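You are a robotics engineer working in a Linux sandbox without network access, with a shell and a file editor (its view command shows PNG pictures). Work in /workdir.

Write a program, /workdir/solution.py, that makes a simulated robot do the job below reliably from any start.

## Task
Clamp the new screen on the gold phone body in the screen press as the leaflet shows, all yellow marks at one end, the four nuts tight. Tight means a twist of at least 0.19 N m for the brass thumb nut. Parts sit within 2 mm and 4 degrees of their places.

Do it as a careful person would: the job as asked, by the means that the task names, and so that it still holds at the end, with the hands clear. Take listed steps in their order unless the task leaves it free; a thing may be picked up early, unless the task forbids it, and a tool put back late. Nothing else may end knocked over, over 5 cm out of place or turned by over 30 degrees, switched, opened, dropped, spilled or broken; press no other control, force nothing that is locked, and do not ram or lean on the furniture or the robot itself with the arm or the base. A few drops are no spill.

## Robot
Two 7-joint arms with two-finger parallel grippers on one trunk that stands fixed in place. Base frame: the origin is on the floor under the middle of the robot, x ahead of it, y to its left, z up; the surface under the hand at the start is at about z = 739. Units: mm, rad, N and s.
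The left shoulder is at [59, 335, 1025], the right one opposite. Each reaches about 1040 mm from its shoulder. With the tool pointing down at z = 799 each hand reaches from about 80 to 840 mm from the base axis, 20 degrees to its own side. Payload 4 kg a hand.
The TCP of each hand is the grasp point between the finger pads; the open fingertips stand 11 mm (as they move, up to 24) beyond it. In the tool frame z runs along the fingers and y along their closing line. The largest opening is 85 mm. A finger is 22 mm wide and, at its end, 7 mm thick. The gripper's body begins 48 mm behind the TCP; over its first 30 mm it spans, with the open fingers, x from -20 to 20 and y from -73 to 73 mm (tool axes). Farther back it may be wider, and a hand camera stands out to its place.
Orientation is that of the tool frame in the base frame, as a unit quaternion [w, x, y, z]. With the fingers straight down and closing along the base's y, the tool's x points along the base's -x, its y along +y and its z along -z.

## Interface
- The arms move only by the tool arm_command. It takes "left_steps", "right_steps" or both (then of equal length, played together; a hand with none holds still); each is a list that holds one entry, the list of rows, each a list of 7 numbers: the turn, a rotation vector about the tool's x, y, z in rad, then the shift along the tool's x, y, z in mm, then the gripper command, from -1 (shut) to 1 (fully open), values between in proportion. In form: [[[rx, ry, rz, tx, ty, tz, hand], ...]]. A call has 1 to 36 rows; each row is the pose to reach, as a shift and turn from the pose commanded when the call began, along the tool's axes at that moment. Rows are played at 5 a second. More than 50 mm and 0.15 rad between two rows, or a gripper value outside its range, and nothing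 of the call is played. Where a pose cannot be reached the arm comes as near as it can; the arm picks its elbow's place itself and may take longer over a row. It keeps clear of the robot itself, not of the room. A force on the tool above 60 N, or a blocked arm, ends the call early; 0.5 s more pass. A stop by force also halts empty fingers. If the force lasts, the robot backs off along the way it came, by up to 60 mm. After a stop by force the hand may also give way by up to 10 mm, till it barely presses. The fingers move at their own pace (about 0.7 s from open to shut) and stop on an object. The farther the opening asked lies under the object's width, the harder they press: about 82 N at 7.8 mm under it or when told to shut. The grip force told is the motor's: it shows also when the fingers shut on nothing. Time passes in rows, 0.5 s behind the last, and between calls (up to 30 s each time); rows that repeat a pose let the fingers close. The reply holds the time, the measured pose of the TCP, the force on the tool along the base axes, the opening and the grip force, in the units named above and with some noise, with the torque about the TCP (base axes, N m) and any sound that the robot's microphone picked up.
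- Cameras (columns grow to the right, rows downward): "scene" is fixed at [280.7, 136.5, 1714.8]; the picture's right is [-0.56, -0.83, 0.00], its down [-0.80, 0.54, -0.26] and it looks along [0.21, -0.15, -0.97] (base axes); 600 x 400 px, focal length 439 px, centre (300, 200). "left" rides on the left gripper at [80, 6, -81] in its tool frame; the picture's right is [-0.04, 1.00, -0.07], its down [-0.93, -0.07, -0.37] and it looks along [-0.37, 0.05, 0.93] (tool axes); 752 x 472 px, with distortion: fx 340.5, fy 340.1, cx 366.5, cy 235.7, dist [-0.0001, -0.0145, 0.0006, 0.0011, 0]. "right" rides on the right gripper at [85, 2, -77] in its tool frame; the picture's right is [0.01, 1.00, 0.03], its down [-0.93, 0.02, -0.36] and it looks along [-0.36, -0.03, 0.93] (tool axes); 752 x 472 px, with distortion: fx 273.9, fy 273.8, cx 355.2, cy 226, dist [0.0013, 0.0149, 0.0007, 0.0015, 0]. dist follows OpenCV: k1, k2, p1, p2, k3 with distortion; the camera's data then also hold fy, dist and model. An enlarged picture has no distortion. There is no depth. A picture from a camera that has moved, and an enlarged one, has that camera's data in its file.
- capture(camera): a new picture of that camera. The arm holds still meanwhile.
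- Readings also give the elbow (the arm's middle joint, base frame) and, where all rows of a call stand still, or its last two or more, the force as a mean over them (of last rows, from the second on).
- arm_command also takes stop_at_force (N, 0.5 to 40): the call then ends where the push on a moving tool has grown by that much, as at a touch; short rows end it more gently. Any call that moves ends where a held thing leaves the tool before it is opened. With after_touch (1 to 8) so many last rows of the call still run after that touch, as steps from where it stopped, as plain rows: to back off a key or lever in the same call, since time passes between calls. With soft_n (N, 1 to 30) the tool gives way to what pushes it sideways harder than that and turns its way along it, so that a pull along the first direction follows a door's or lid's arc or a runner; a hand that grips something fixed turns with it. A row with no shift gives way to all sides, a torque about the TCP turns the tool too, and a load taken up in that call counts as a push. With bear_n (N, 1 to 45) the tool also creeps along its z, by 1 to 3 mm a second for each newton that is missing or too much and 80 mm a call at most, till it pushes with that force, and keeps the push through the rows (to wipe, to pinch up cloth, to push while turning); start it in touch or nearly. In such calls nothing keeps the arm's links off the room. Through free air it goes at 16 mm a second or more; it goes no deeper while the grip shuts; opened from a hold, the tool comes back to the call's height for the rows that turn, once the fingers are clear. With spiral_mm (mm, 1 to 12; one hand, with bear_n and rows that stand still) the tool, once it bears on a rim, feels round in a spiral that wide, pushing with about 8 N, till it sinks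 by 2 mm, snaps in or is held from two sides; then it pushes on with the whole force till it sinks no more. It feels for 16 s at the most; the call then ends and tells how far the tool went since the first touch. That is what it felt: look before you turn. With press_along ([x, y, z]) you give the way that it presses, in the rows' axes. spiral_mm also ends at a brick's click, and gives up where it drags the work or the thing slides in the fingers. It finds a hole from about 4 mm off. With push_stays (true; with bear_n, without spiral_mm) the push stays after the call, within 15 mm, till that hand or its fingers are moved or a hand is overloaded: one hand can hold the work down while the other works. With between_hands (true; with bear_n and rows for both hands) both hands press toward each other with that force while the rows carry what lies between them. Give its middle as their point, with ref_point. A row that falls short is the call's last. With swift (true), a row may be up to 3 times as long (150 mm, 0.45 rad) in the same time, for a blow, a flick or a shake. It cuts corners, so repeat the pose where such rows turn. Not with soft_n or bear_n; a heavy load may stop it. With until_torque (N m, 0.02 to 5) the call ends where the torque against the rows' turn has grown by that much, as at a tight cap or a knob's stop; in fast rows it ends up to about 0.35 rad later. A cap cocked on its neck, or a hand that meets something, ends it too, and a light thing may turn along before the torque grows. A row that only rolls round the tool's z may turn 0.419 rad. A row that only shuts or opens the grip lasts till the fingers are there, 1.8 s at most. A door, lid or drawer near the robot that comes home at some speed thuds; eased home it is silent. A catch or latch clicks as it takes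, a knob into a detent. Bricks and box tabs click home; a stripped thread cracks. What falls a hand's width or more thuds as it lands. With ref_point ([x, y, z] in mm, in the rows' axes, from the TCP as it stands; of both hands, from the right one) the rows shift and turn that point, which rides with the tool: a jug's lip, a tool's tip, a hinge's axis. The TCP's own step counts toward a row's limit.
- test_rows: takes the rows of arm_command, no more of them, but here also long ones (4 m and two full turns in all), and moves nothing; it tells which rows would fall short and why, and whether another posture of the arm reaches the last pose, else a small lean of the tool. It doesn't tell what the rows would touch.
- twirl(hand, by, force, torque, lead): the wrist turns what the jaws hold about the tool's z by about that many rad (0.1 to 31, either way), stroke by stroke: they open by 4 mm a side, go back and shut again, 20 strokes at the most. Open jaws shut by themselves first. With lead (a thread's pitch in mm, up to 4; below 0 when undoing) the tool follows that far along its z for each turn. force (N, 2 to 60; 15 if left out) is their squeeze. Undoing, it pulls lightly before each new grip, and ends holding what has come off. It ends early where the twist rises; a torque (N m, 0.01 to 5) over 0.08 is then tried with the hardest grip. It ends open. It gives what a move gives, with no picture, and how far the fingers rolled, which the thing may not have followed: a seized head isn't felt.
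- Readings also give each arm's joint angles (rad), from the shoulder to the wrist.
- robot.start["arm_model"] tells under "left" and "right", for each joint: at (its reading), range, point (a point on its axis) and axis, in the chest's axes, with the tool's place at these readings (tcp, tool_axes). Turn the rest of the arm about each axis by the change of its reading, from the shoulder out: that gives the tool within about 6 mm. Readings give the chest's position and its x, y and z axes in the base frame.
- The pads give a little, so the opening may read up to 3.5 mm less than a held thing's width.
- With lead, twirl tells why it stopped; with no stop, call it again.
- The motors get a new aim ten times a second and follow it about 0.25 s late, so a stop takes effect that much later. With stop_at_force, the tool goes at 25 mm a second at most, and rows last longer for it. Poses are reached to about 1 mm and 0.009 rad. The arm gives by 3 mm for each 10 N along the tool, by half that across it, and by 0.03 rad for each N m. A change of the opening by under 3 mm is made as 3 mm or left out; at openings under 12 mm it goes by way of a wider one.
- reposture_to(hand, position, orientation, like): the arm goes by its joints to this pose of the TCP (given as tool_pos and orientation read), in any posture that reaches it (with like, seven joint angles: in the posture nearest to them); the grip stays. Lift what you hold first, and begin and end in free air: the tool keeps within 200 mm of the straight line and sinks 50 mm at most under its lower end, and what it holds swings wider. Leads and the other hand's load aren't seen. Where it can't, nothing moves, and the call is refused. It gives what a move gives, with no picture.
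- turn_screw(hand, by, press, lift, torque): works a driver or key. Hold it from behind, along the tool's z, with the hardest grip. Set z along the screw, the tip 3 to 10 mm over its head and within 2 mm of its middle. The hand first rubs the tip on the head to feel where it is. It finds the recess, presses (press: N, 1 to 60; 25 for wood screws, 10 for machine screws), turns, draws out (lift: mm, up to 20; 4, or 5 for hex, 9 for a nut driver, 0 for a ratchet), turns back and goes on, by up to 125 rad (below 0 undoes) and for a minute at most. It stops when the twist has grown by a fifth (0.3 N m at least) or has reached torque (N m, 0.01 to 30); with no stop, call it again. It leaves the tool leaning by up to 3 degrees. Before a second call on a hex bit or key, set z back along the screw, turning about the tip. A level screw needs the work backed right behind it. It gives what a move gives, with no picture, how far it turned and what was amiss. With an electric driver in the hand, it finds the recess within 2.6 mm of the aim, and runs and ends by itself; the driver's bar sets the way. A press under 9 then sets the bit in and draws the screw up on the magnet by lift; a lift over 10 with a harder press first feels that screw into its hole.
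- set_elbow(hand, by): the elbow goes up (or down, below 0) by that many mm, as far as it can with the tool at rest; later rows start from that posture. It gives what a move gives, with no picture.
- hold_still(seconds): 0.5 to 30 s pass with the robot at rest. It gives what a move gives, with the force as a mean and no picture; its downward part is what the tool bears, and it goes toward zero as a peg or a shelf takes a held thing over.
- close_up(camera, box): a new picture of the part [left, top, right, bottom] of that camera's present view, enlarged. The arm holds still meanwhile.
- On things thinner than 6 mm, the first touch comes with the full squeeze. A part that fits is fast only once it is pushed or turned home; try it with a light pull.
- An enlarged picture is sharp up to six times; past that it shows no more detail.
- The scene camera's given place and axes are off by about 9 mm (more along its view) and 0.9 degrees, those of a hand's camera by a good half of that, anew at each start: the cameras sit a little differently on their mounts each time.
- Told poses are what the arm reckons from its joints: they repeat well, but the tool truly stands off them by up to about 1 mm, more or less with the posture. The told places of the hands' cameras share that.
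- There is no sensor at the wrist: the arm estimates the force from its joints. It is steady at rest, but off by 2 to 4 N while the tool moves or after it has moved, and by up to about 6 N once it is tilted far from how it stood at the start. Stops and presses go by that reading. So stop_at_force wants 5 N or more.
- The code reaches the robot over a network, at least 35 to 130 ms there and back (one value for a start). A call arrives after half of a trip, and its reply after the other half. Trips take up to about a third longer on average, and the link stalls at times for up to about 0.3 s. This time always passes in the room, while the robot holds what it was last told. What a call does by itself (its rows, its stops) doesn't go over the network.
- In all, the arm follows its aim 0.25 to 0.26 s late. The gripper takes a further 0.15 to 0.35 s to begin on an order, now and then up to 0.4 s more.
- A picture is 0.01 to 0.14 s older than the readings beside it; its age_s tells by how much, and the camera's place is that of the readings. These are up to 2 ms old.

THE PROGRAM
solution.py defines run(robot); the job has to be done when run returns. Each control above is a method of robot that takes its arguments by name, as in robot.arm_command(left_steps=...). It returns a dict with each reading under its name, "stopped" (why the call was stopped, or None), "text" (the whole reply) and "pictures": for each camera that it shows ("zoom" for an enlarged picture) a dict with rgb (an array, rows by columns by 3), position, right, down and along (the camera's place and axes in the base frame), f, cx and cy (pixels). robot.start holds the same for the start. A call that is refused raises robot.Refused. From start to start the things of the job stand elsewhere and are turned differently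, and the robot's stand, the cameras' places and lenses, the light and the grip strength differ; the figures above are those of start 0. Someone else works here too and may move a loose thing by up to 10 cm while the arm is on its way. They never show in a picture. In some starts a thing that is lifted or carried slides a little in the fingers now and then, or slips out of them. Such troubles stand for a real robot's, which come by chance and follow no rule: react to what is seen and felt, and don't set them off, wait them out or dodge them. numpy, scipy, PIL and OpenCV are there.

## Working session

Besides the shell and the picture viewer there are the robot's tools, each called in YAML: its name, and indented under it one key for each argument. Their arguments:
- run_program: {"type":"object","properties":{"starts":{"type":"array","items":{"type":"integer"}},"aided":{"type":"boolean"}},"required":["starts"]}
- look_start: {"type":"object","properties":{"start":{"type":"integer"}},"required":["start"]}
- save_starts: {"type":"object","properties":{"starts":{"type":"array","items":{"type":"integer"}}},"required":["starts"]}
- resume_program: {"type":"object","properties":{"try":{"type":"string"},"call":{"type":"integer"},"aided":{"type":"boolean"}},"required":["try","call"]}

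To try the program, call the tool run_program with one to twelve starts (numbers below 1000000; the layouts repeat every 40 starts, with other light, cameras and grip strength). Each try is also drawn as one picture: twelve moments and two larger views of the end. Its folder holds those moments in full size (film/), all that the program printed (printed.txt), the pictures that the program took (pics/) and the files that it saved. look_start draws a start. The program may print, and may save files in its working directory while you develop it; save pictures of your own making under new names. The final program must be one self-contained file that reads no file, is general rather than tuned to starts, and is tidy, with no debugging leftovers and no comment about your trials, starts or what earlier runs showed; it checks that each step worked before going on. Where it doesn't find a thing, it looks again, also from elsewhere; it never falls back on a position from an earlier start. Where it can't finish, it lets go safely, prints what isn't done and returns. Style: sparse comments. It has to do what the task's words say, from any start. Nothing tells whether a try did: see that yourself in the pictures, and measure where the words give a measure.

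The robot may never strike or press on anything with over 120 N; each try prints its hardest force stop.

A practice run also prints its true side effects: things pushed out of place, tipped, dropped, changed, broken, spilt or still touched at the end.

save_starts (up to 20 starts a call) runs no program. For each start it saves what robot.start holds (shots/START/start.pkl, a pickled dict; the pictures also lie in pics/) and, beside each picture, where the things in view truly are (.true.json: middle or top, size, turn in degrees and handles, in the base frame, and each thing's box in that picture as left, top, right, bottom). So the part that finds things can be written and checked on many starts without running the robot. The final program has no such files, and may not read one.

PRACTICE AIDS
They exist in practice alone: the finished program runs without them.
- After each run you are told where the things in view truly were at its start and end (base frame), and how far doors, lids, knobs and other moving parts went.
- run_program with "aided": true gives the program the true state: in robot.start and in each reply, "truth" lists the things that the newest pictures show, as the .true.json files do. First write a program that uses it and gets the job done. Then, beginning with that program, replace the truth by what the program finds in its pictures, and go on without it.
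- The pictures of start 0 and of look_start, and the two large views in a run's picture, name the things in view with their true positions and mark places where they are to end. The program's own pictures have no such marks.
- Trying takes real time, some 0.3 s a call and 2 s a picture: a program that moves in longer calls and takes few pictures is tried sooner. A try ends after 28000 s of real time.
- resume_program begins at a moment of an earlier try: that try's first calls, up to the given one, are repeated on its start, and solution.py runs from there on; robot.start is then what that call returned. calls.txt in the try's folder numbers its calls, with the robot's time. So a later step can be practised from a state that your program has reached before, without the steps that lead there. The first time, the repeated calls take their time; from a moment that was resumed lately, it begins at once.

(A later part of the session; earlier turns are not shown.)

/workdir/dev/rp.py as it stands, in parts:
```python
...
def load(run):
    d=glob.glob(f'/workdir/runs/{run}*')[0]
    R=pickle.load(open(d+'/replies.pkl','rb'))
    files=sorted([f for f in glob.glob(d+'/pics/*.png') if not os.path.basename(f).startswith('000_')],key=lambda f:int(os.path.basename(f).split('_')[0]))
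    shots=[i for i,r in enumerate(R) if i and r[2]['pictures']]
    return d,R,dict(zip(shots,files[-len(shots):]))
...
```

View /workdir/start0/pics/000_right.png

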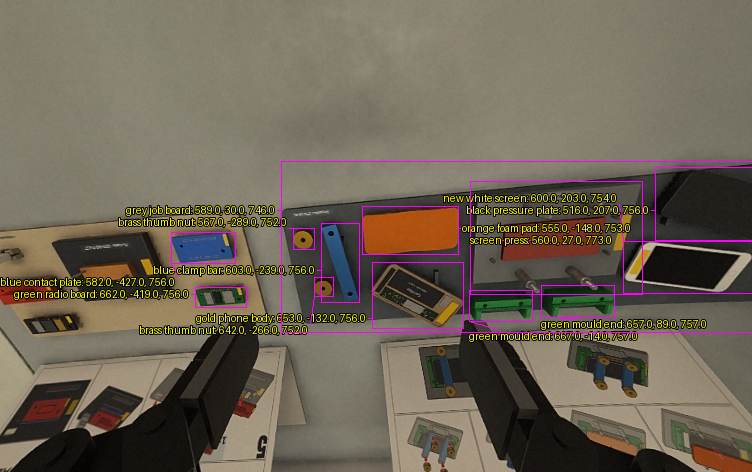

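```bash
cd /workdir && ls runs/008_start0 runs/008_start0/film && grep -v '^2|' runs/008_start0/log.txt | cut -c1-200 | head -150
```

```text
runs/008_start0:
calls.txt
film
film.png
log.txt
pics
printed.txt
replies.pkl
solution.py

runs/008_start0/film:
00_0s.png
01_50s.png
02_89s.png
03_146s.png
04_210s.png
05_338s.png
06_473s.png
07_690s.png
08_807s.png
09_994s.png
10_1163s.png
11_1395s.png
1|   0    0.0 press 0.89 0.86 [554.75  25.66 755.89] -83.52
1|   0    0.0 press 0.96 0.85 [554.77  25.65 755.86] -83.53
1|   0    0.0 press 0.89 0.81 [557.22  28.25 752.91] -83.36
1|   0    0.0 press 0.87 0.80 [557.21  28.29 752.9 ] -83.37
1|   3    5.8 calib right (300, 40, -15) 0.98 [ 3.42  1.2  -1.02]
1|   5    7.9 calib right (175, 45, 12) 0.90 [ 0.48 -0.1  -0.12]
1|   7   11.3 calib right (175, 110, -12) 0.98 [-3.31 -3.89 -1.48]
1|   9   14.7 calib right (175, 175, -38) 0.83 [-0.03  0.59  0.28]
1|  12   19.5 calib right (185, 240, -5) 0.99 [-0.38 -1.16  0.04]
1|  14   22.9 calib right (250, 300, -30) 0.98 [-0.23 -0.28 -0.12]
1|  14   22.9 calibrated right [-0.44  0.67 -1.28 -0.32  0.07  0.06] [560.16  26.62 757.29] [ -0.14   0.11 -83.47] scale 0.9971 res 0.13
1|  18   26.9 found foam (174.0 -25.6 -3.6 y-0.0 s0.9) 0.96 T[-0.5 -1.2 -1.7] yaw -84.0/-83 tilt 0
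1|  18   26.9 found body (168.6 73.8 2.7 y-36.0 s0.9) 0.93 T[-0.4 -0.4  0.2] yaw -120.0/-119 tilt 0
1|  18   26.9 found nut (315.0 -28.6 1.4 y4.5 s4.9) 0.87 T[ 0.4 -1.2 -0.2] yaw -174.0/-79 tilt 0
1|  18   26.9 found bar (269.8 12.4 2.1 y98.5 s1.8) 0.85 T[ 0.1 -0.9 -0.6] yaw 105.0/15 tilt 0
1|  18   26.9 found mould (52.1 91.8 6.3 y-0.2 s0.2) 0.82 T[-1.2  0.2 -1.6] yaw -174.0/-84 tilt 0
1|  18   26.9 found nut (300.2 48.6 0.0 y-4.4 s4.6) 0.75 T[ 1.  -0.4 -1.7] yaw -161.0/-88 tilt 0
1|  21   34.5 calib left (300, 40, -15) 0.98 [-5.4  -1.88  2.56]
1|  23   36.6 calib left (175, 45, 12) 0.91 [ 0.26 -0.04 -1.06]
1|  25   39.9 calib left (175, 110, -12) 0.96 [3.99 0.56 1.18]
1|  27   43.2 calib left (175, 175, -38) 0.89 [-0.59 -0.18 -0.22]
1|  29   47.2 calib left (185, 240, -5) 0.98 [-0.24  0.34 -0.18]
1|  31   50.3 calib left (250, 300, -30) 0.99 [-0.02 -0.12  0.21]
1|  31   50.3 calibrated left [ 3.05  1.47  1.84 -0.64 -0.3   0.22] [559.84  26.75 757.7 ] [ -0.07   0.12 -83.9 ] scale 1.0004 res 0.09
1|  35   54.3 found screen (-170.7 58.0 -2.6 y167.4 s0.5) 0.98 T[-0.6 -0.4 -0.3] yaw 83.0/83 tilt 0
1|  35   54.3 found nut (-333.3 -17.8 -2.5 y0.0 s6.7) 0.96 T[-1.6  1.  -3.5] yaw -85.0/-84 tilt 0
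1|  35   54.3 found bar (-274.5 -5.2 1.8 y83.6 s0.1) 0.86 T[-0.5  0.1 -0.3] yaw 90.0/-0 tilt 0
1|  35   54.3 found nut (-329.6 49.7 2.0 y5.7 s6.4) 0.86 T[-0.5  0.5  0.8] yaw 127.0/-78 tilt 0
1|  35   54.3 found mould (-51.8 93.7 7.7 y0.3 s0.2) 0.85 T[-0.9  0.3  0.2] yaw -174.0/-84 tilt 0
1|  35   54.3 found plate (-182.8 -25.4 -0.2 y158.4 s1.4) 0.80 T[-0.9 -1.2 -2.3] yaw 75.0/74 tilt 0
1|  35   54.3 plan mould 3.5 left tilt 0 w 14/24 [-11.     0.    12.57] rolls [267, 168]
1|  37   58.5 locate mould (-51.7 93.9 7.2 y0.1 s0.1) 0.97 [ 0.18  0.15 -0.48] [ 0.13 -0.37 -0.25] T[-0.7  0.  -0.2] yaw -174.0/-84 tilt 0
1|  39   63.2 gripped mould 13.9 14.1 [ 1.9  1.  -0.5] [-0.15  0.04  0.39]
1|  42   68.3 sight mould 0.93 [ 0.38 -0.   -0.33] [ 0.37 -0.23  0.18] T[-0.3  0.2 -0.6] yaw 96.0/-174 tilt 0
1|  44   69.8 sight mould 0.93 [0.13 0.48 0.4 ] [ 0.17 -0.2   0.01] T[-0.1 -0.2 -0.5] yaw 96.0/-174 tilt 0
1|  45   72.5 down mould [ 0.79  0.44 -0.46] [ 1.4 -0.6  3.8]
1|  48   75.5 locate mould (-69.3 0.3 19.8 y-89.9 s0.2) 0.93 [-0.26  0.26 -0.13] [ 0.11 -0.13  0.11] T[-0.3  0.1 -0.4] yaw 96.0/-174 tilt 0
0|  48   75.5 placed mould off [-0.26  0.26 -0.13] [ 0.11 -0.13  0.11]
1|  48   75.5 plan mould 4.2 right tilt 0 w 14/24 [11.   -0.   12.57] rolls [272, 174]
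1|  51   82.5 locate mould (51.8 93.6 5.9 y0.5 s0.2) 0.99 [ 0.21  1.1  -0.03] [0.1  0.21 0.25] T[-0.   0.2 -1.6] yaw -174.0/-83 tilt 0
1|  53   87.1 gripped mould 13.9 14.1 [1.6 0.1 0.4] [-0.38  0.38  0.01]
1|  56   92.3 sight mould 0.89 [ 0.02 -0.35  0.23] [-0.15  0.11  0.52] T[-0.1 -1.  -1.2] yaw -83.0/7 tilt 0
1|  58   93.8 sight mould 0.91 [-0.03 -0.03  0.44] [-0.11  0.2  -0.03] T[-0.5 -0.6 -1.1] yaw -84.0/6 tilt 0
1|  59   96.5 down mould [ 0.04 -0.25 -0.65] [-0.2 -0.8  4.8]
1|  62   99.6 locate mould (69.6 0.3 19.4 y90.4 s0.2) 1.00 [-0.49  0.05 -0.15] [-0.09  0.05 -0.04] T[-0.4 -0.9 -0.9] yaw -84.0/6 tilt 0
0|  62   99.6 placed mould off [-0.49  0.05 -0.15] [-0.09  0.05 -0.04]
1|  62   99.6 plan body 2.2 right tilt 0 w 58/69 [-0.    0.   12.49] rolls [120, 101]
1|  64  102.5 locate body (168.3 76.1 2.0 y-35.6 s0.4) 0.97 [-0.31  0.7  -0.35] [ 0.92 -0.04 -0.01] T[ 0.4 -0.5 -0.2] yaw -120.0/-120 tilt 0
1|  66  107.7 gripped body 58.0 58.1 [0.1 0.5 1.3] [-0.56  0.05 -0.36]
1|  69  111.5 sight body 0.92 [ 0.29  0.02 -0.16] [-0.43  0.14  0.14] T[ 0.6 -0.3 -0.7] yaw -84.0/-84 tilt 1
1|  71  113.0 sight body 0.93 [ 0.23 -0.33  0.23] [-0.1  -0.13  0.01] T[ 0.3 -0.2 -0.9] yaw -84.0/-84 tilt 0
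1|  72  116.5 down body [0.76 0.47 0.24] [-2.1  1.4  5.9]
1|  75  119.7 locate body (-0.3 0.8 12.8 y0.4 s0.4) 1.00 [-0.4   0.47  0.43] [ 0.01 -0.36 -0.07] T[-0.4  0.1 -1.2] yaw -84.0/-84 tilt 0
0|  75  119.7 placed body off [-0.4   0.47  0.43] [ 0.01 -0.36 -0.07]
1|  75  119.7 plan screen 3.7 left tilt 0 w 58/69 [ 0.   -0.   15.49] rolls [252, 106]
1|  78  126.3 locate screen (-170.8 58.2 -2.2 y167.4 s0.3) 1.00 [ 0.2  -0.17  0.43] [-0.7   0.36  0.01] T[-0.4 -0.2  0.1] yaw 83.0/83 tilt 0
1|  80  131.2 gripped screen 58.0 58.1 [ 2.1 -0.3  0.6] [ 0.04  0.07 -0.83]
1|  84  138.9 sight screen 0.92 [ 0.4  -0.12  0.6 ] [-0.04 -0.07 -0.04] T[-0.6 -0.5  0. ] yaw -84.0/-84 tilt 0
1|  86  140.4 sight screen 0.98 [-0.19 -0.75  0.15] [-0.23  0.1   0.04] T[-0.9 -0.6  0.4] yaw -84.0/-84 tilt 0
1|  87  143.1 down screen [ 0.51 -0.1   0.83] [ 2.5 -0.4  6.3]
1|  90  145.9 locate screen (-0.3 -0.3 16.6 y0.1 s0.2) 0.96 [-0.3  -0.31  0.99] [-0.17 -0.06  0.06] T[-0.5  0.  -0.1] yaw -84.0/-84 tilt 0
0|  90  145.9 placed screen off [-0.3  -0.31  0.99] [-0.17 -0.06  0.06]
1|  90  145.9 plan foam 2.6 right tilt 0 w 57/67 [-0.    0.   14.26] rolls [103, 118]
1|  93  152.0 locate foam (174.1 -23.4 -2.8 y0.5 s1.1) 0.77 [-0.21  0.55  1.06] [-0.    2.1   0.03] T[ 0.  -0.8 -0.7] yaw -84.0/-83 tilt 0
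1|  95  157.2 gripped foam 56.8 52.1 [0.3 0.5 1.4] [ 0.3  -0.07 -0.17]
1|  98  160.8 sight foam 0.33 [ 0.13 -0.12 -0.58] [-0.54 -0.6   0.84] T[  4.8 173.   92.6] yaw -84.0/-82 tilt 1
1| 100  162.3 sight foam 0.41 [-3.25  0.1  -1.54] [ 0.08 -4.42 -0.19] T[  5.2 176.7  46.3] yaw -84.0/-84 tilt 1
1| 101  166.4 down foam [0.61 1.08 0.06] [ 1.3 -1.8  5. ]
1| 104  169.2 locate foam (0.9 0.6 17.6 y0.4 s1.0) 0.70 [ 0.78  0.31 -2.64] [ 0.07  1.04 -0.03] T[  5.6 172.9  19.8] yaw -84.0/-83 tilt 1
0| 104  169.2 placed foam off [ 0.78  0.31 -2.64] [ 0.07  1.04 -0.03]
1| 104  169.2 plan plate 3.0 left tilt 0 w 57/67 [-0.    0.   12.76] rolls [77, 119]
1| 107  175.9 locate plate (-183.7 -25.0 1.5 y158.5 s0.3) 0.95 [1.01 0.07 1.6 ] [-1.55 -0.12  0.11] T[-0.6 -0.2 -0.7] yaw 75.0/75 tilt 0
1| 109  181.5 gripped plate 56.8 56.6 [1.8 0.  0.6] [ 0.6   0.01 -0.38]
1| 112  185.0 sight plate 1.00 [-0.31  0.14  1.61] [0.12 0.45 0.09] T[-0.1  0.1  0.2] yaw 96.0/96 tilt 0
1| 114  186.6 sight plate 1.00 [-0.21  0.83  0.49] [ 0.68 -0.2  -0.11] T[-0.6 -0.1  0.1] yaw 96.0/96 tilt 0
1| 115  188.9 down plate [ 0.85 -0.07 -3.69] [ 1.  -0.1 -2. ]
1| 118  191.8 locate plate (-0.7 -0.3 25.7 y-179.9 s1.2) 0.91 [ 0.72  0.26 -3.05] [ 0.92 -0.7   0.09] T[-0.5 -0.5  1.4] yaw 96.0/96 tilt 0
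0| 118  191.8 placed plate off [ 0.72  0.26 -3.05] [ 0.92 -0.7   0.09]
1| 118  191.8 plan bar 2.9 left tilt 0 w 20/31 [ 0.   -0.   17.41] rolls [148, 191]
1| 120  195.6 locate bar (-274.7 -5.0 1.7 y83.7 s0.8) 0.98 [ 0.14  0.19 -0.08] [0.46 0.62 0.08] T[-0.4  0.4 -0.4] yaw 90.0/-0 tilt 0
1| 122  200.2 gripped bar 20.0 20.1 [ 2.1  0.6 -1. ] [-0.35  0.15  0.79]
1| 125  204.2 sight bar 0.82 [0.48 0.31 0.18] [ 0.18 -0.29  0.02] T[-0.8 -0.1 -0. ] yaw 96.0/6 tilt 0
1| 127  205.6 sight bar 0.91 [-0.17 -0.61  0.08] [ 0.36  0.13 -0.22] T[ 0.1  0.3 -0.3] yaw 96.0/6 tilt 1
1| 128  208.5 down bar [0.13 0.31 0.06] [0.6 0.8 5.3]
1| 131  211.5 locate bar (-31.6 0.1 38.6 y90.2 s0.7) 0.91 [ 0.12 -0.39  1.04] [-0.57 -0.37  0.21] T[-0.3  0.1  1.3] yaw 96.0/6 tilt 0
0| 131  211.5 placed bar off [ 0.12 -0.39  1.04] [-0.57 -0.37  0.21]
1| 131  211.5 plan bar 3.5 right tilt 0 w 20/31 [ 0.   -0.   17.41] rolls [170, 205]
1| 134  217.4 locate bar (269.8 14.2 2.0 y98.9 s1.1) 0.71 [-0.49  0.12  0.12] [-0.63 -0.12 -0.04] T[-0.4 -0.9 -0.5] yaw 105.0/15 tilt 0
1| 136  222.8 gripped bar 20.0 20.1 [0.5 0.2 0.5] [-0.47 -0.26 -0.79]
1| 139  226.5 sight bar 0.92 [ 0.77 -0.43  0.94] [-0.22 -0.13  0.48] T[-0.4 -0.9 -0.9] yaw 97.0/7 tilt 1
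1| 141  228.0 sight bar 0.94 [-0.53 -0.01 -0.14] [-0.1   0.51  0.02] T[-0.5 -1.1 -0.8] yaw 96.0/7 tilt 1
1| 142  230.9 down bar [ 0.69  0.35 -0.65] [-0.5 -0.6  5.2]
1| 145  233.4 locate bar (32.4 1.2 37.1 y90.0 s0.4) 0.92 [ 0.66 -0.26 -0.05] [ 0.16 -0.39 -0.43] T[ 0.6 -1.3 -0.2] yaw 96.0/6 tilt 0
0| 145  233.4 placed bar off [ 0.66 -0.26 -0.05] [ 0.16 -0.39 -0.43]
1| 145  233.4 plan nut 3.7 right tilt 0 w 25/36 [ 0.   -0.   12.65] rolls [273, 281]
1| 147  239.3 locate nut (314.7 -26.9 -0.3 y4.6 s1.1) 0.94 [-0.86 -0.84 -1.54] [ 3.09  4.83 -0.36] T[-0.3  0.  -1.8] yaw -174.0/-79 tilt 0
1| 149  245.1 gripped nut 25.0 23.9 [-0.5  1.2  0.3] [-0.24  0.17 -0.58]
1| 152  249.2 sight nut 0.78 [-1.54  0.33 -0.06] [-0.37  1.55 -0.01] T[-0.4  1.1 -2.3] yaw -151.0/-54 tilt 1
1| 154  250.7 sight nut 0.82 [-0.47  0.32 -0.2 ] [-0.02  0.33 -0.01] T[-0.3  1.8 -3.3] yaw -151.0/-54 tilt 1
1| 155  252.6 down nut [ 1.01 -0.11 -1.08] [-1.4 -0.4  4.6]
1| 156  255.2 arc 322.50 True
1| 161  273.8 stroke 315.00 sunk 0.3 None 23.9 [-0.3 -5.5  0. ] [ 0.06  0.07 -0.1 ] T[-0.3  0.8  7.7] yaw -174.0/-54 tilt 0
1| 166  288.4 stroke 315.00 sunk 1.2 None 23.9 [-4.7 -5.3  0.4] [-0.18  0.04  0.01] T[-0.3  0.8  7.7] yaw -129.0/-54 tilt 0
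1| 171  303.7 stroke 315.00 sunk 2.0 None 23.9 [-4.3 -5.6 -1.2] [ 0.01 -0.07  0.05] T[-0.3  0.8  8.7] yaw -84.0/-54 tilt 0
1| 176  318.9 stroke 315.00 sunk 2.9 None 23.9 [-2.8 -6.3 -0.8] [ 0.14  0.12 -0.06] T[-0.3  0.8  9.7] yaw -39.0/-54 tilt 0
1| 181  336.9 stroke 255.00 sunk 3.8 stopped in row 12 (right hand): the torque grew by the amount asked; the commanded pose is now the measured one 23.9 [-0.4 -0.5  0.6] [-0.27 -0.02  0.11] T[-0.3  0
1| 189  346.1   torques [0.11 0.11 0.12 0.1  0.1  0.1 ]
1| 196  353.7   torques [0.09 0.1  0.12 0.11 0.09 0.11]
1| 196  353.7 twist 0.00 T[-0.3  0.8 10.7] yaw 62.0/-54 tilt 0
1| 201  366.2 stroke 277.50 sunk 4.5 stopped in row 14 (right hand): the torque grew by the amount asked; the commanded pose is now the measured one 23.9 [-0.7 -1.5 -0.5] [-0.18 -0.16 -0.5 ] T[-0.3  0
1| 209  375.5   torques [ 0.34  0.19  0.06 -0.04  0.04  0.19]
1| 216  382.9   torques [-0.04 -0.04 -0.05 -0.05 -0.04 -0.04]
1| 216  382.9 twist 0.17 T[-0.3  0.8 11.7] yaw 131.0/-54 tilt 0
1| 221  391.7 stroke 15.00 sunk 4.7 stopped in row 2 (right hand): the torque grew by the amount asked; the commanded pose is now the measured one 23.9 [ 1.   0.  -0.2] [-0.21  0.2  -0.51] T[-0.3  0.8
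1| 229  400.9   torques [-0.03  0.21  0.17  0.03 -0.13  0.08]
1| 236  408.4   torques [-0.17 -0.17 -0.18 -0.17 -0.18 -0.18]
1| 236  408.4 twist 0.23 T[-0.3  0.8 11.7] yaw 122.0/-54 tilt 0
1| 241  413.3 stroke 22.50 sunk 4.7 stopped in row 2 (right hand): the torque grew by the amount asked; the commanded pose is now the measured one 23.9 [-0.9  0.5 -0.9] [-0.11 -0.14 -0.05] T[-0.3  0.8
1| 249  422.4   torques [0.25 0.28 0.27 0.18 0.15 0.04]
1| 256  429.9   torques [-0.15 -0.15 -0.15 -0.16 -0.15 -0.16]
1| 256  429.9 twist 0.35 T[-0.3  0.8 11.7] yaw 116.0/-54 tilt 0
1| 258  431.3 locate nut (32.3 49.0 50.4 y30.4 s0.6) 0.88 [ 0.7   0.06 -0.67] [-0.16 -0.5  -0.04] T[ 0.1 -0.3 -1. ] yaw 116.0/-54 tilt 0
0| 258  431.3 placed nut off [ 0.71  0.07 -5.37] [-0.16 -0.5  -0.04]
1| 258  431.3 plan nut 4.0 right tilt 7 w 25/36 [ 1.47  2.55 13.81] rolls [62, 53]
1| 260  435.1 locate nut (299.7 51.7 -2.0 y-2.9 s4.8) 0.94 [-0.37  0.43 -1.88] [0.32 0.11 0.99] T[ 1.6 -1.1 -3.6] yaw -161.0/-87 tilt 0
1| 262  440.4 gripped nut 25.0 25.8 [-0.5  1.4  1.6] [-0.16 -0.28 -0.19]
1| 265  444.5 sight nut 0.84 [0.23 0.92 0.02] [-1.61  0.95  0.  ] T[ 2.5  0.2 -3.9] yaw -128.0/-54 tilt 5
1| 267  446.0 sight nut 0.83 [-0.07 -0.61  0.27] [-0.73  0.44  0.  ] T[ 2.   0.1 -3.5] yaw -128.0/-54 tilt 3
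1| 268  448.1 down nut [ 0.1   0.34 -0.77] [0.2 0.  5.7]
1| 269  453.1 arc 322.50 True
1| 274  465.3 stroke 315.00 sunk 0.3 None 25.5 [-0.5 -1.6 -0.3] [-0.32  0.    0.06] T[-0.  -0.9  7.5] yaw 153.0/-54 tilt 0
1| 279  479.1 stroke 315.00 sunk 1.2 None 23.9 [ 0.1  2.  -0.1] [ 0.17 -0.08 -0.1 ] T[-0.  -0.9  8.5] yaw -173.0/-54 tilt 0
1| 284  494.1 stroke 315.00 sunk 2.0 None 23.9 [-0.3 -1.6  1. ] [ 0.08  0.02 -0.1 ] T[-0.  -0.9  9.5] yaw -128.0/-54 tilt 0
1| 289  511.1 stroke 315.00 sunk 2.9 None 23.9 [ 0.4  0.3 -1.8] [-0.24 -0.1  -0.1 ] T[-0.  -0.9  9.5] yaw -83.0/-54 tilt 0
1| 294  525.6 stroke 315.00 sunk 3.8 None 23.9 [0.8 1.1 1.1] [-0.4   0.12 -0.07] T[-0.  -0.9 10.5] yaw -39.0/-54 tilt 0
1| 299  538.1 stroke 135.00 sunk 4.7 stopped in row 7 (right hand): the torque grew by the amount asked; the commanded pose is now the measured one 23.9 [-1.8 -1.4 -1.8] [ 0.26 -0.08 -0.28] T[-0.  -0.
1| 307  547.5   torques [ 0.1  -0.14  0.02  0.3   0.09 -0.06]
1| 314  554.9   torques [-0.05 -0.05 -0.04 -0.05 -0.04 -0.04]
1| 314  554.9 twist 0.10 T[-0.  -0.9 11.5] yaw -178.0/-54 tilt 0
1| 319  562.1 stroke 7.50 sunk 4.7 stopped in row 2 (right hand): the torque grew by the amount asked; the commanded pose is now the measured one 23.9 [0.3 1.6 0.4] [-0.33  0.16 -0.37] T[-0.  -0.9 11.
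1| 327  571.4   torques [0.29 0.1  0.07 0.17 0.3  0.17]
1| 334  579.0   torques [-0.02 -0.03 -0.03 -0.02 -0.01 -0.02]
1| 334  579.0 twist 0.20 T[-0.  -0.9 11.5] yaw 174.0/-54 tilt 0
1| 339  583.7 stroke 15.00 sunk 4.7 stopped in row 2 (right hand): the torque grew by the amount asked; the commanded pose is now the measured one 24.3 [-1.5  0.3  0.6] [-0.06  0.02 -0.57] T[-0.  -0.9
1| 347  593.0   torques [0.34 0.28 0.23 0.25 0.12 0.01]
1| 354  600.5   torques [-0.03 -0.02 -0.03 -0.03 -0.04 -0.02]
1| 354  600.5 twist 0.23 T[-0.  -0.9 11.5] yaw 165.0/-54 tilt 0
1| 359  605.4 stroke 22.50 sunk 4.7 stopped in row 3 (right hand): the torque grew by the amount asked; the commanded pose is now the measured one 23.9 [-1.5 -1.2 -2.4] [-0.01 -0.03 -0.28] T[-0.  -0.9
1| 367  614.6   torques [0.27 0.29 0.34 0.34 0.27 0.28]
1| 374  622.2   torques [0.07 0.08 0.07 0.08 0.08 0.09]
```

```bash
cd /workdir && tail -45 runs/012_start0/solution.py | cut -c1-220 | grep -v '^_STATE'; cat runs/012_start0/log.txt | cut -c1-170 | head -40
```

```text
def _run(robot):
    robot.start["pictures"]={c:robot.capture(camera=c)["pictures"][c] for c in("left","right")}
    robot.start["arm_model"]={c:dict(point=[0,(58.5,335*k,0)]) for c,k in(("left",1),("right",-1))}
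    job=Job(robot);b=job.bench;b.resize(_STATE["scale"]);b.press=np.array(_STATE["press"])
    for k,p,s in _STATE["parts"]:
        b.parts.append(Part(k,b.shapes[k],np.array(p)));b.parts[-1].seat=None if s is None else SEATS[s]
    for h,s in zip(b.hands,_STATE["hands"]):
        for k,v in s.items(): setattr(h,k,np.array(v) if isinstance(v,list) else v)
        h.part=None if s["part"] is None else b.parts[s["part"]]
    experiment(job)
def experiment(job):
    _S["level"]=0
    b=job.bench;L,R=b.hands;foam=[p for p in b.parts if p.kind=="foam"][0]
    def T(): return [(t["centre"],t["foot_top_z"],t["tilt"],t["yaw"]) for t in _S["truth"] if "foam" in t["name"]]
    yaw=heading(R.aim@DOWN)-heading(foam.pose);yaw=180*round(yaw/180)
    seat=R.press@job.seat_pose(SEATS[4])
    L.grip=85
    L.move(frame(apply(b.press,(-220,-90,110)))@pointing_down(280,35))
    for w in (22,22,44,36,22):
        R.grip=68
        R.move(b.lifted(level(*foam.pose[:3,3],heading(foam.pose)+yaw)@DOWN));job.locate(R,foam)
        c=foam.pose[:3,3]
        inpress=norm(c-seat[:3,3])<30
        floor=b.press[2,3]+(15.6 if inpress else b.board)
        goal=level(c[0],c[1],floor+fingertip(68),heading(foam.pose)+yaw)@DOWN
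        if inpress:
            R.feel([raised(goal,35),raised(goal,fingertip(52)-fingertip(68))],5,9)
        else:
            R.feel([raised(goal,35),raised(goal,4)],5,9);R.feel([raised(goal,-4)],1.5,6)
            log(0,"touch",R.pose[2,3]-goal[2,3])
            R.follow([raised(R.aim,fingertip(48)-fingertip(68))])
        for g in np.linspace(58,w,3): R.set_grip(g)
        R.look();log(0,w,R.opening,R.force,_S["replies"][-2][2]["right_grasp_force"],T())
        o=float(R.opening)
        goal=level(*seat[:2,3],b.press[2,3]+15.6+1.5+fingertip(o),heading(seat)+yaw)@DOWN
        R.move(b.lifted(R.aim,25));R.move(b.lifted(goal,25));R.look();L.look(apply(R.pose,[(80*i,50*j,z) for i,j in CORNERS for z in(0,60)]));log(0,"up",R.pose[2,3]-fingertip(o),T())
        if T()[0][0][2]<800:
            t=T()[0];foam.pose=level(*t[0][:2],t[0][2]+2.5,t[3]);continue
        R.feel([goal],4,9);R.look();log(0,"down",T())
        for g in np.linspace(o,64,4)[1:]: R.set_grip(g)
        R.move(b.lifted(goal));foam.pose=seat
        try: job.locate(R,foam)
        except Retry: pass
        log(0,"placed",b.where(foam.pose),T())
2|   3  157.2   move left 22 err [ 0.8   0.31 -0.62] [0.16 0.14 0.25] F [2.3 2.9 1. ] open 85.1 roll 204/205 sw -45 
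2|   4  158.5   move right 4 err [ 0.49 -0.06 -0.82] [ 0.17 -0.15 -0.12] F [-1.  -0.6 -0.4] open 68.0 roll 94/95 sw 9 
1|   5  158.5 locate foam (174.3 -23.7 -3.5 y0.5 s1.2) 0.72 [-0.07  0.27  0.39] [-0.2   2.21  0.05] T[-0.3 -1.  -1.4] yaw -84.0/-83 tilt 0
2|   6  162.6   move right 17 err [ 0.23  0.14 -0.72] [-0.18  0.31 -0.08] F [-0.3 -0.2  1.4] open 68.0 roll 92/94 sw 8 
2|   7  164.4   move right 6 err [0.73 0.34 3.18] [-0.01  0.16 -0.08] F [-2.  -0.9  6.9] open 68.4 roll 91/93 sw 9 
0|   7  164.4 touch -0.82
2|   8  165.2   move right 1 err [ 0.33  0.14 -0.78] [-0.18  0.31 -0.08] F [-0.7 -0.8 -0.3] open 68.0 roll 91/93 sw 9 
2|   9  166.4   move right 1 err [ 0.43 -0.    1.65] [ 0.04  0.07 -0.06] F [-0.2 -1.2  0.8] open 58.5 roll 91/93 sw 9 
2|  10  172.0   move right 1 err [ 1.   -0.    4.06] [0.03 0.05 0.12] F [-1.  -0.9  6.1] open 40.3 roll 91/93 sw 9 
2|  11  173.6   move right 1 err [0.9  0.4  5.46] [ 0.04 -0.11  0.12] F [-2.4 -1.7  9.4] open 22.4 roll 92/94 sw 9 
0|  12  173.6 22 22.4 [-2.4 -1.7  9.4] 0.40 [([556.0, -148.0, 754.0], [743.0, 766.0], 1, -83.0)]
2|  13  175.2   move right 5 err [ 0.1   0.4  -0.34] [ 0.04 -0.11  0.12] F [ 0.4 -0.3 -1.5] open 22.4 roll 95/96 sw 9 
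2|  14  177.2   move right 7 err [-0.22  0.47 -0.52] [ 0.09 -0.08  0.04] F [ 0.7  0.6 -0.6] open 22.4 roll 111/113 sw 10 
0|  16  177.2 up 843.90 [([561.0, 27.0, 848.0], [832.0, 864.0], 2, -83.0)]
2|  17  181.7   move right 18 err [ 0.08  0.17 -0.7 ] [0.16 0.01 0.04] F [1.2 0.6 1.1] open 22.4 roll 110/112 sw 11 
0|  18  181.7 down [([560.0, 27.0, 784.0], [773.0, 795.0], 0, -83.0)]
2|  19  183.0   move right 1 err [ 0.56 -0.28  0.41] [0.11 0.01 0.03] F [0.4 0.6 0.8] open 36.5 roll 110/111 sw 11 
2|  20  184.2   move right 1 err [ 0.29 -0.1   0.29] [0.08 0.   0.02] F [0.5 0.7 0.7] open 50.5 roll 110/112 sw 11 
2|  21  185.3   move right 1 err [ 0.3  -0.07  0.2 ] [0.06 0.   0.02] F [0.4 0.6 0.7] open 64.2 roll 110/111 sw 11 
2|  22  186.7   move right 4 err [-0.12 -0.33  0.28] [-0.09  0.08  0.04] F [ 1.   0.5 -3.1] open 64.2 roll 111/112 sw 11 
1|  23  186.7 locate foam (0.1 -0.0 20.6 y0.7 s1.7) 0.88 [-0.09 -0.37  0.43] [-0.18 -1.68  0.25] T[-0.2 -0.4 -1.2] yaw -83.0/-83 tilt 0
0|  23  186.7 placed (0.1 -0.0 20.6 y0.7 s1.7) [([560.0, 27.0, 777.0], [774.0, 780.0], 0, -83.0)]
2|  24  188.2   move right 4 err [ 0.36 -0.37  0.38] [-0.09  0.08  0.3 ] F [ 1.   0.4 -3.3] open 68.4 roll 111/112 sw 11 
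1|  25  188.2 locate foam (0.3 0.0 20.5 y0.9 s1.6) 0.80 [ 0.22  0.09 -0.17] [0.17 0.17 0.22] T[-0.  -0.6 -1.3] yaw -83.0/-83 tilt 0
2|  26  191.1   move right 11 err [-0.16  0.13 -0.76] [-0.09  0.08  0.04] F [1.8 0.5 1.7] open 68.4 roll 110/112 sw 10 
2|  27  192.1   move right 1 err [-0.11  0.09 -0.33] [-0.06  0.05  0.03] F [1.8 0.5 1.8] open 58.5 roll 110/112 sw 10 
2|  28  197.7   move right 1 err [-0.28  0.57  1.77] [-0.04  0.04  0.02] F [0.2 1.2 3.7] open 40.3 roll 110/112 sw 10 
2|  29  199.1   move right 1 err [-1.39  0.7   2.84] [ 0.05  0.11 -0.07] F [-1.7  0.6  5.3] open 20.9 roll 110/112 sw 10 
0|  30  199.1 22 20.9 [-1.7  0.6  5.3] 6.00 [([560.0, 27.0, 786.0], [773.0, 799.0], 8, -83.0)]
2|  31  200.7   move right 5 err [ 0.02  0.09 -0.74] [-0.12 -0.09  0.03] F [-0.2  0.7 -2.8] open 20.9 roll 111/112 sw 11 
2|  32  202.1   move right 4 err [-0.02 -0.33 -1.22] [-0.16 -0.01  0.04] F [-1.1  0.5 -2.3] open 20.9 roll 111/113 sw 11 
0|  34  202.1 up 843.12 [([562.0, 27.0, 851.0], [834.0, 869.0], 8, -83.0)]
2|  35  206.4   move right 18 err [ 0.28 -0.03 -1.57] [-0.16 -0.01  0.04] F [-0.5  1.3  0.5] open 20.9 roll 111/112 sw 10 
0|  36  206.4 down [([562.0, 27.0, 786.0], [773.0, 799.0], 8, -83.0)]
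2|  37  207.7   move right 1 err [ 0.3  -0.02 -0.8 ] [-0.11 -0.01  0.03] F [-0.6  1.2  0.6] open 35.7 roll 111/112 sw 10 
2|  38  208.9   move right 1 err [ 0.21 -0.02 -0.66] [-0.08 -0.    0.02] F [-0.5  1.2  0.5] open 49.8 roll 111/112 sw 10 
2|  39  210.1   move right 1 err [ 0.15 -0.01 -0.36] [-0.06 -0.    0.02] F [-0.5  1.2  0.5] open 65.0 roll 111/112 sw 10 
2|  40  211.4   move right 4 err [ 0.18 -0.23  0.48] [-0.16 -0.01  0.04] F [-0.1  1.9 -2. ] open 65.0 roll 111/112 sw 11 
1|  41  211.4 locate foam (0.5 1.1 20.1 y0.9 s0.4) 0.76 [ 0.33  0.82 -0.13] [-0.25 -0.2   0.45] T[ 0.  -0.6 -1.7] yaw -84.0/-83 tilt 0
0|  41  211.4 placed (0.5 1.1 20.1 y0.9 s0.4) [([561.0, 27.0, 777.0], [774.0, 780.0], 0, -84.0)]
```

```bash
cd /workdir && python - <<'E'
import sys;sys.path.insert(0,'dev')
from rp import *
d,R,F=load('008')
for c in (3,16,18,64,93,104,147,152,258):
    if c in F:
        im=np.array(Image.open(F[c]).convert('RGB')).astype(float)
        print(c,R[c][0],R[c][1],np.median(im.reshape(-1,3),0),np.percentile(im.mean(2),[70,95]))
E
python dev/rp.py 008 3 16 93 104 147 152 154
```

```text
3 close_up {'camera': 'right', 'box': [225, 133, 492, 300]} [118.  90.  67.] [128.         150.33333333]
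16 capture {'camera': 'right'} [150. 143. 125.] [146.33333333 174.33333333]
18 capture {'camera': 'right'} [142. 134. 117.] [138.66666667 167.33333333]
64 close_up {'camera': 'right', 'box': [193, 130, 533, 343]} [79. 80. 66.] [116.         154.66666667]
93 close_up {'camera': 'right', 'box': [197, 129, 527, 336]} [114.  77.  67.] [108.33333333 138.        ]
104 close_up {'camera': 'right', 'box': [173, 138, 544, 370]} [ 87. 116.  80.] [138.33333333 162.33333333]
147 close_up {'camera': 'right', 'box': [265, 194, 453, 312]} [74. 76. 70.] [126.33333333 146.66666667]
152 close_up {'camera': 'right', 'box': [248, 250, 461, 383]} [45. 66. 60.] [ 69.66666667 121.        ]
258 close_up {'camera': 'right', 'box': [266, 228, 455, 347]} [59. 65. 59.] [ 71.         113.33333333]
```

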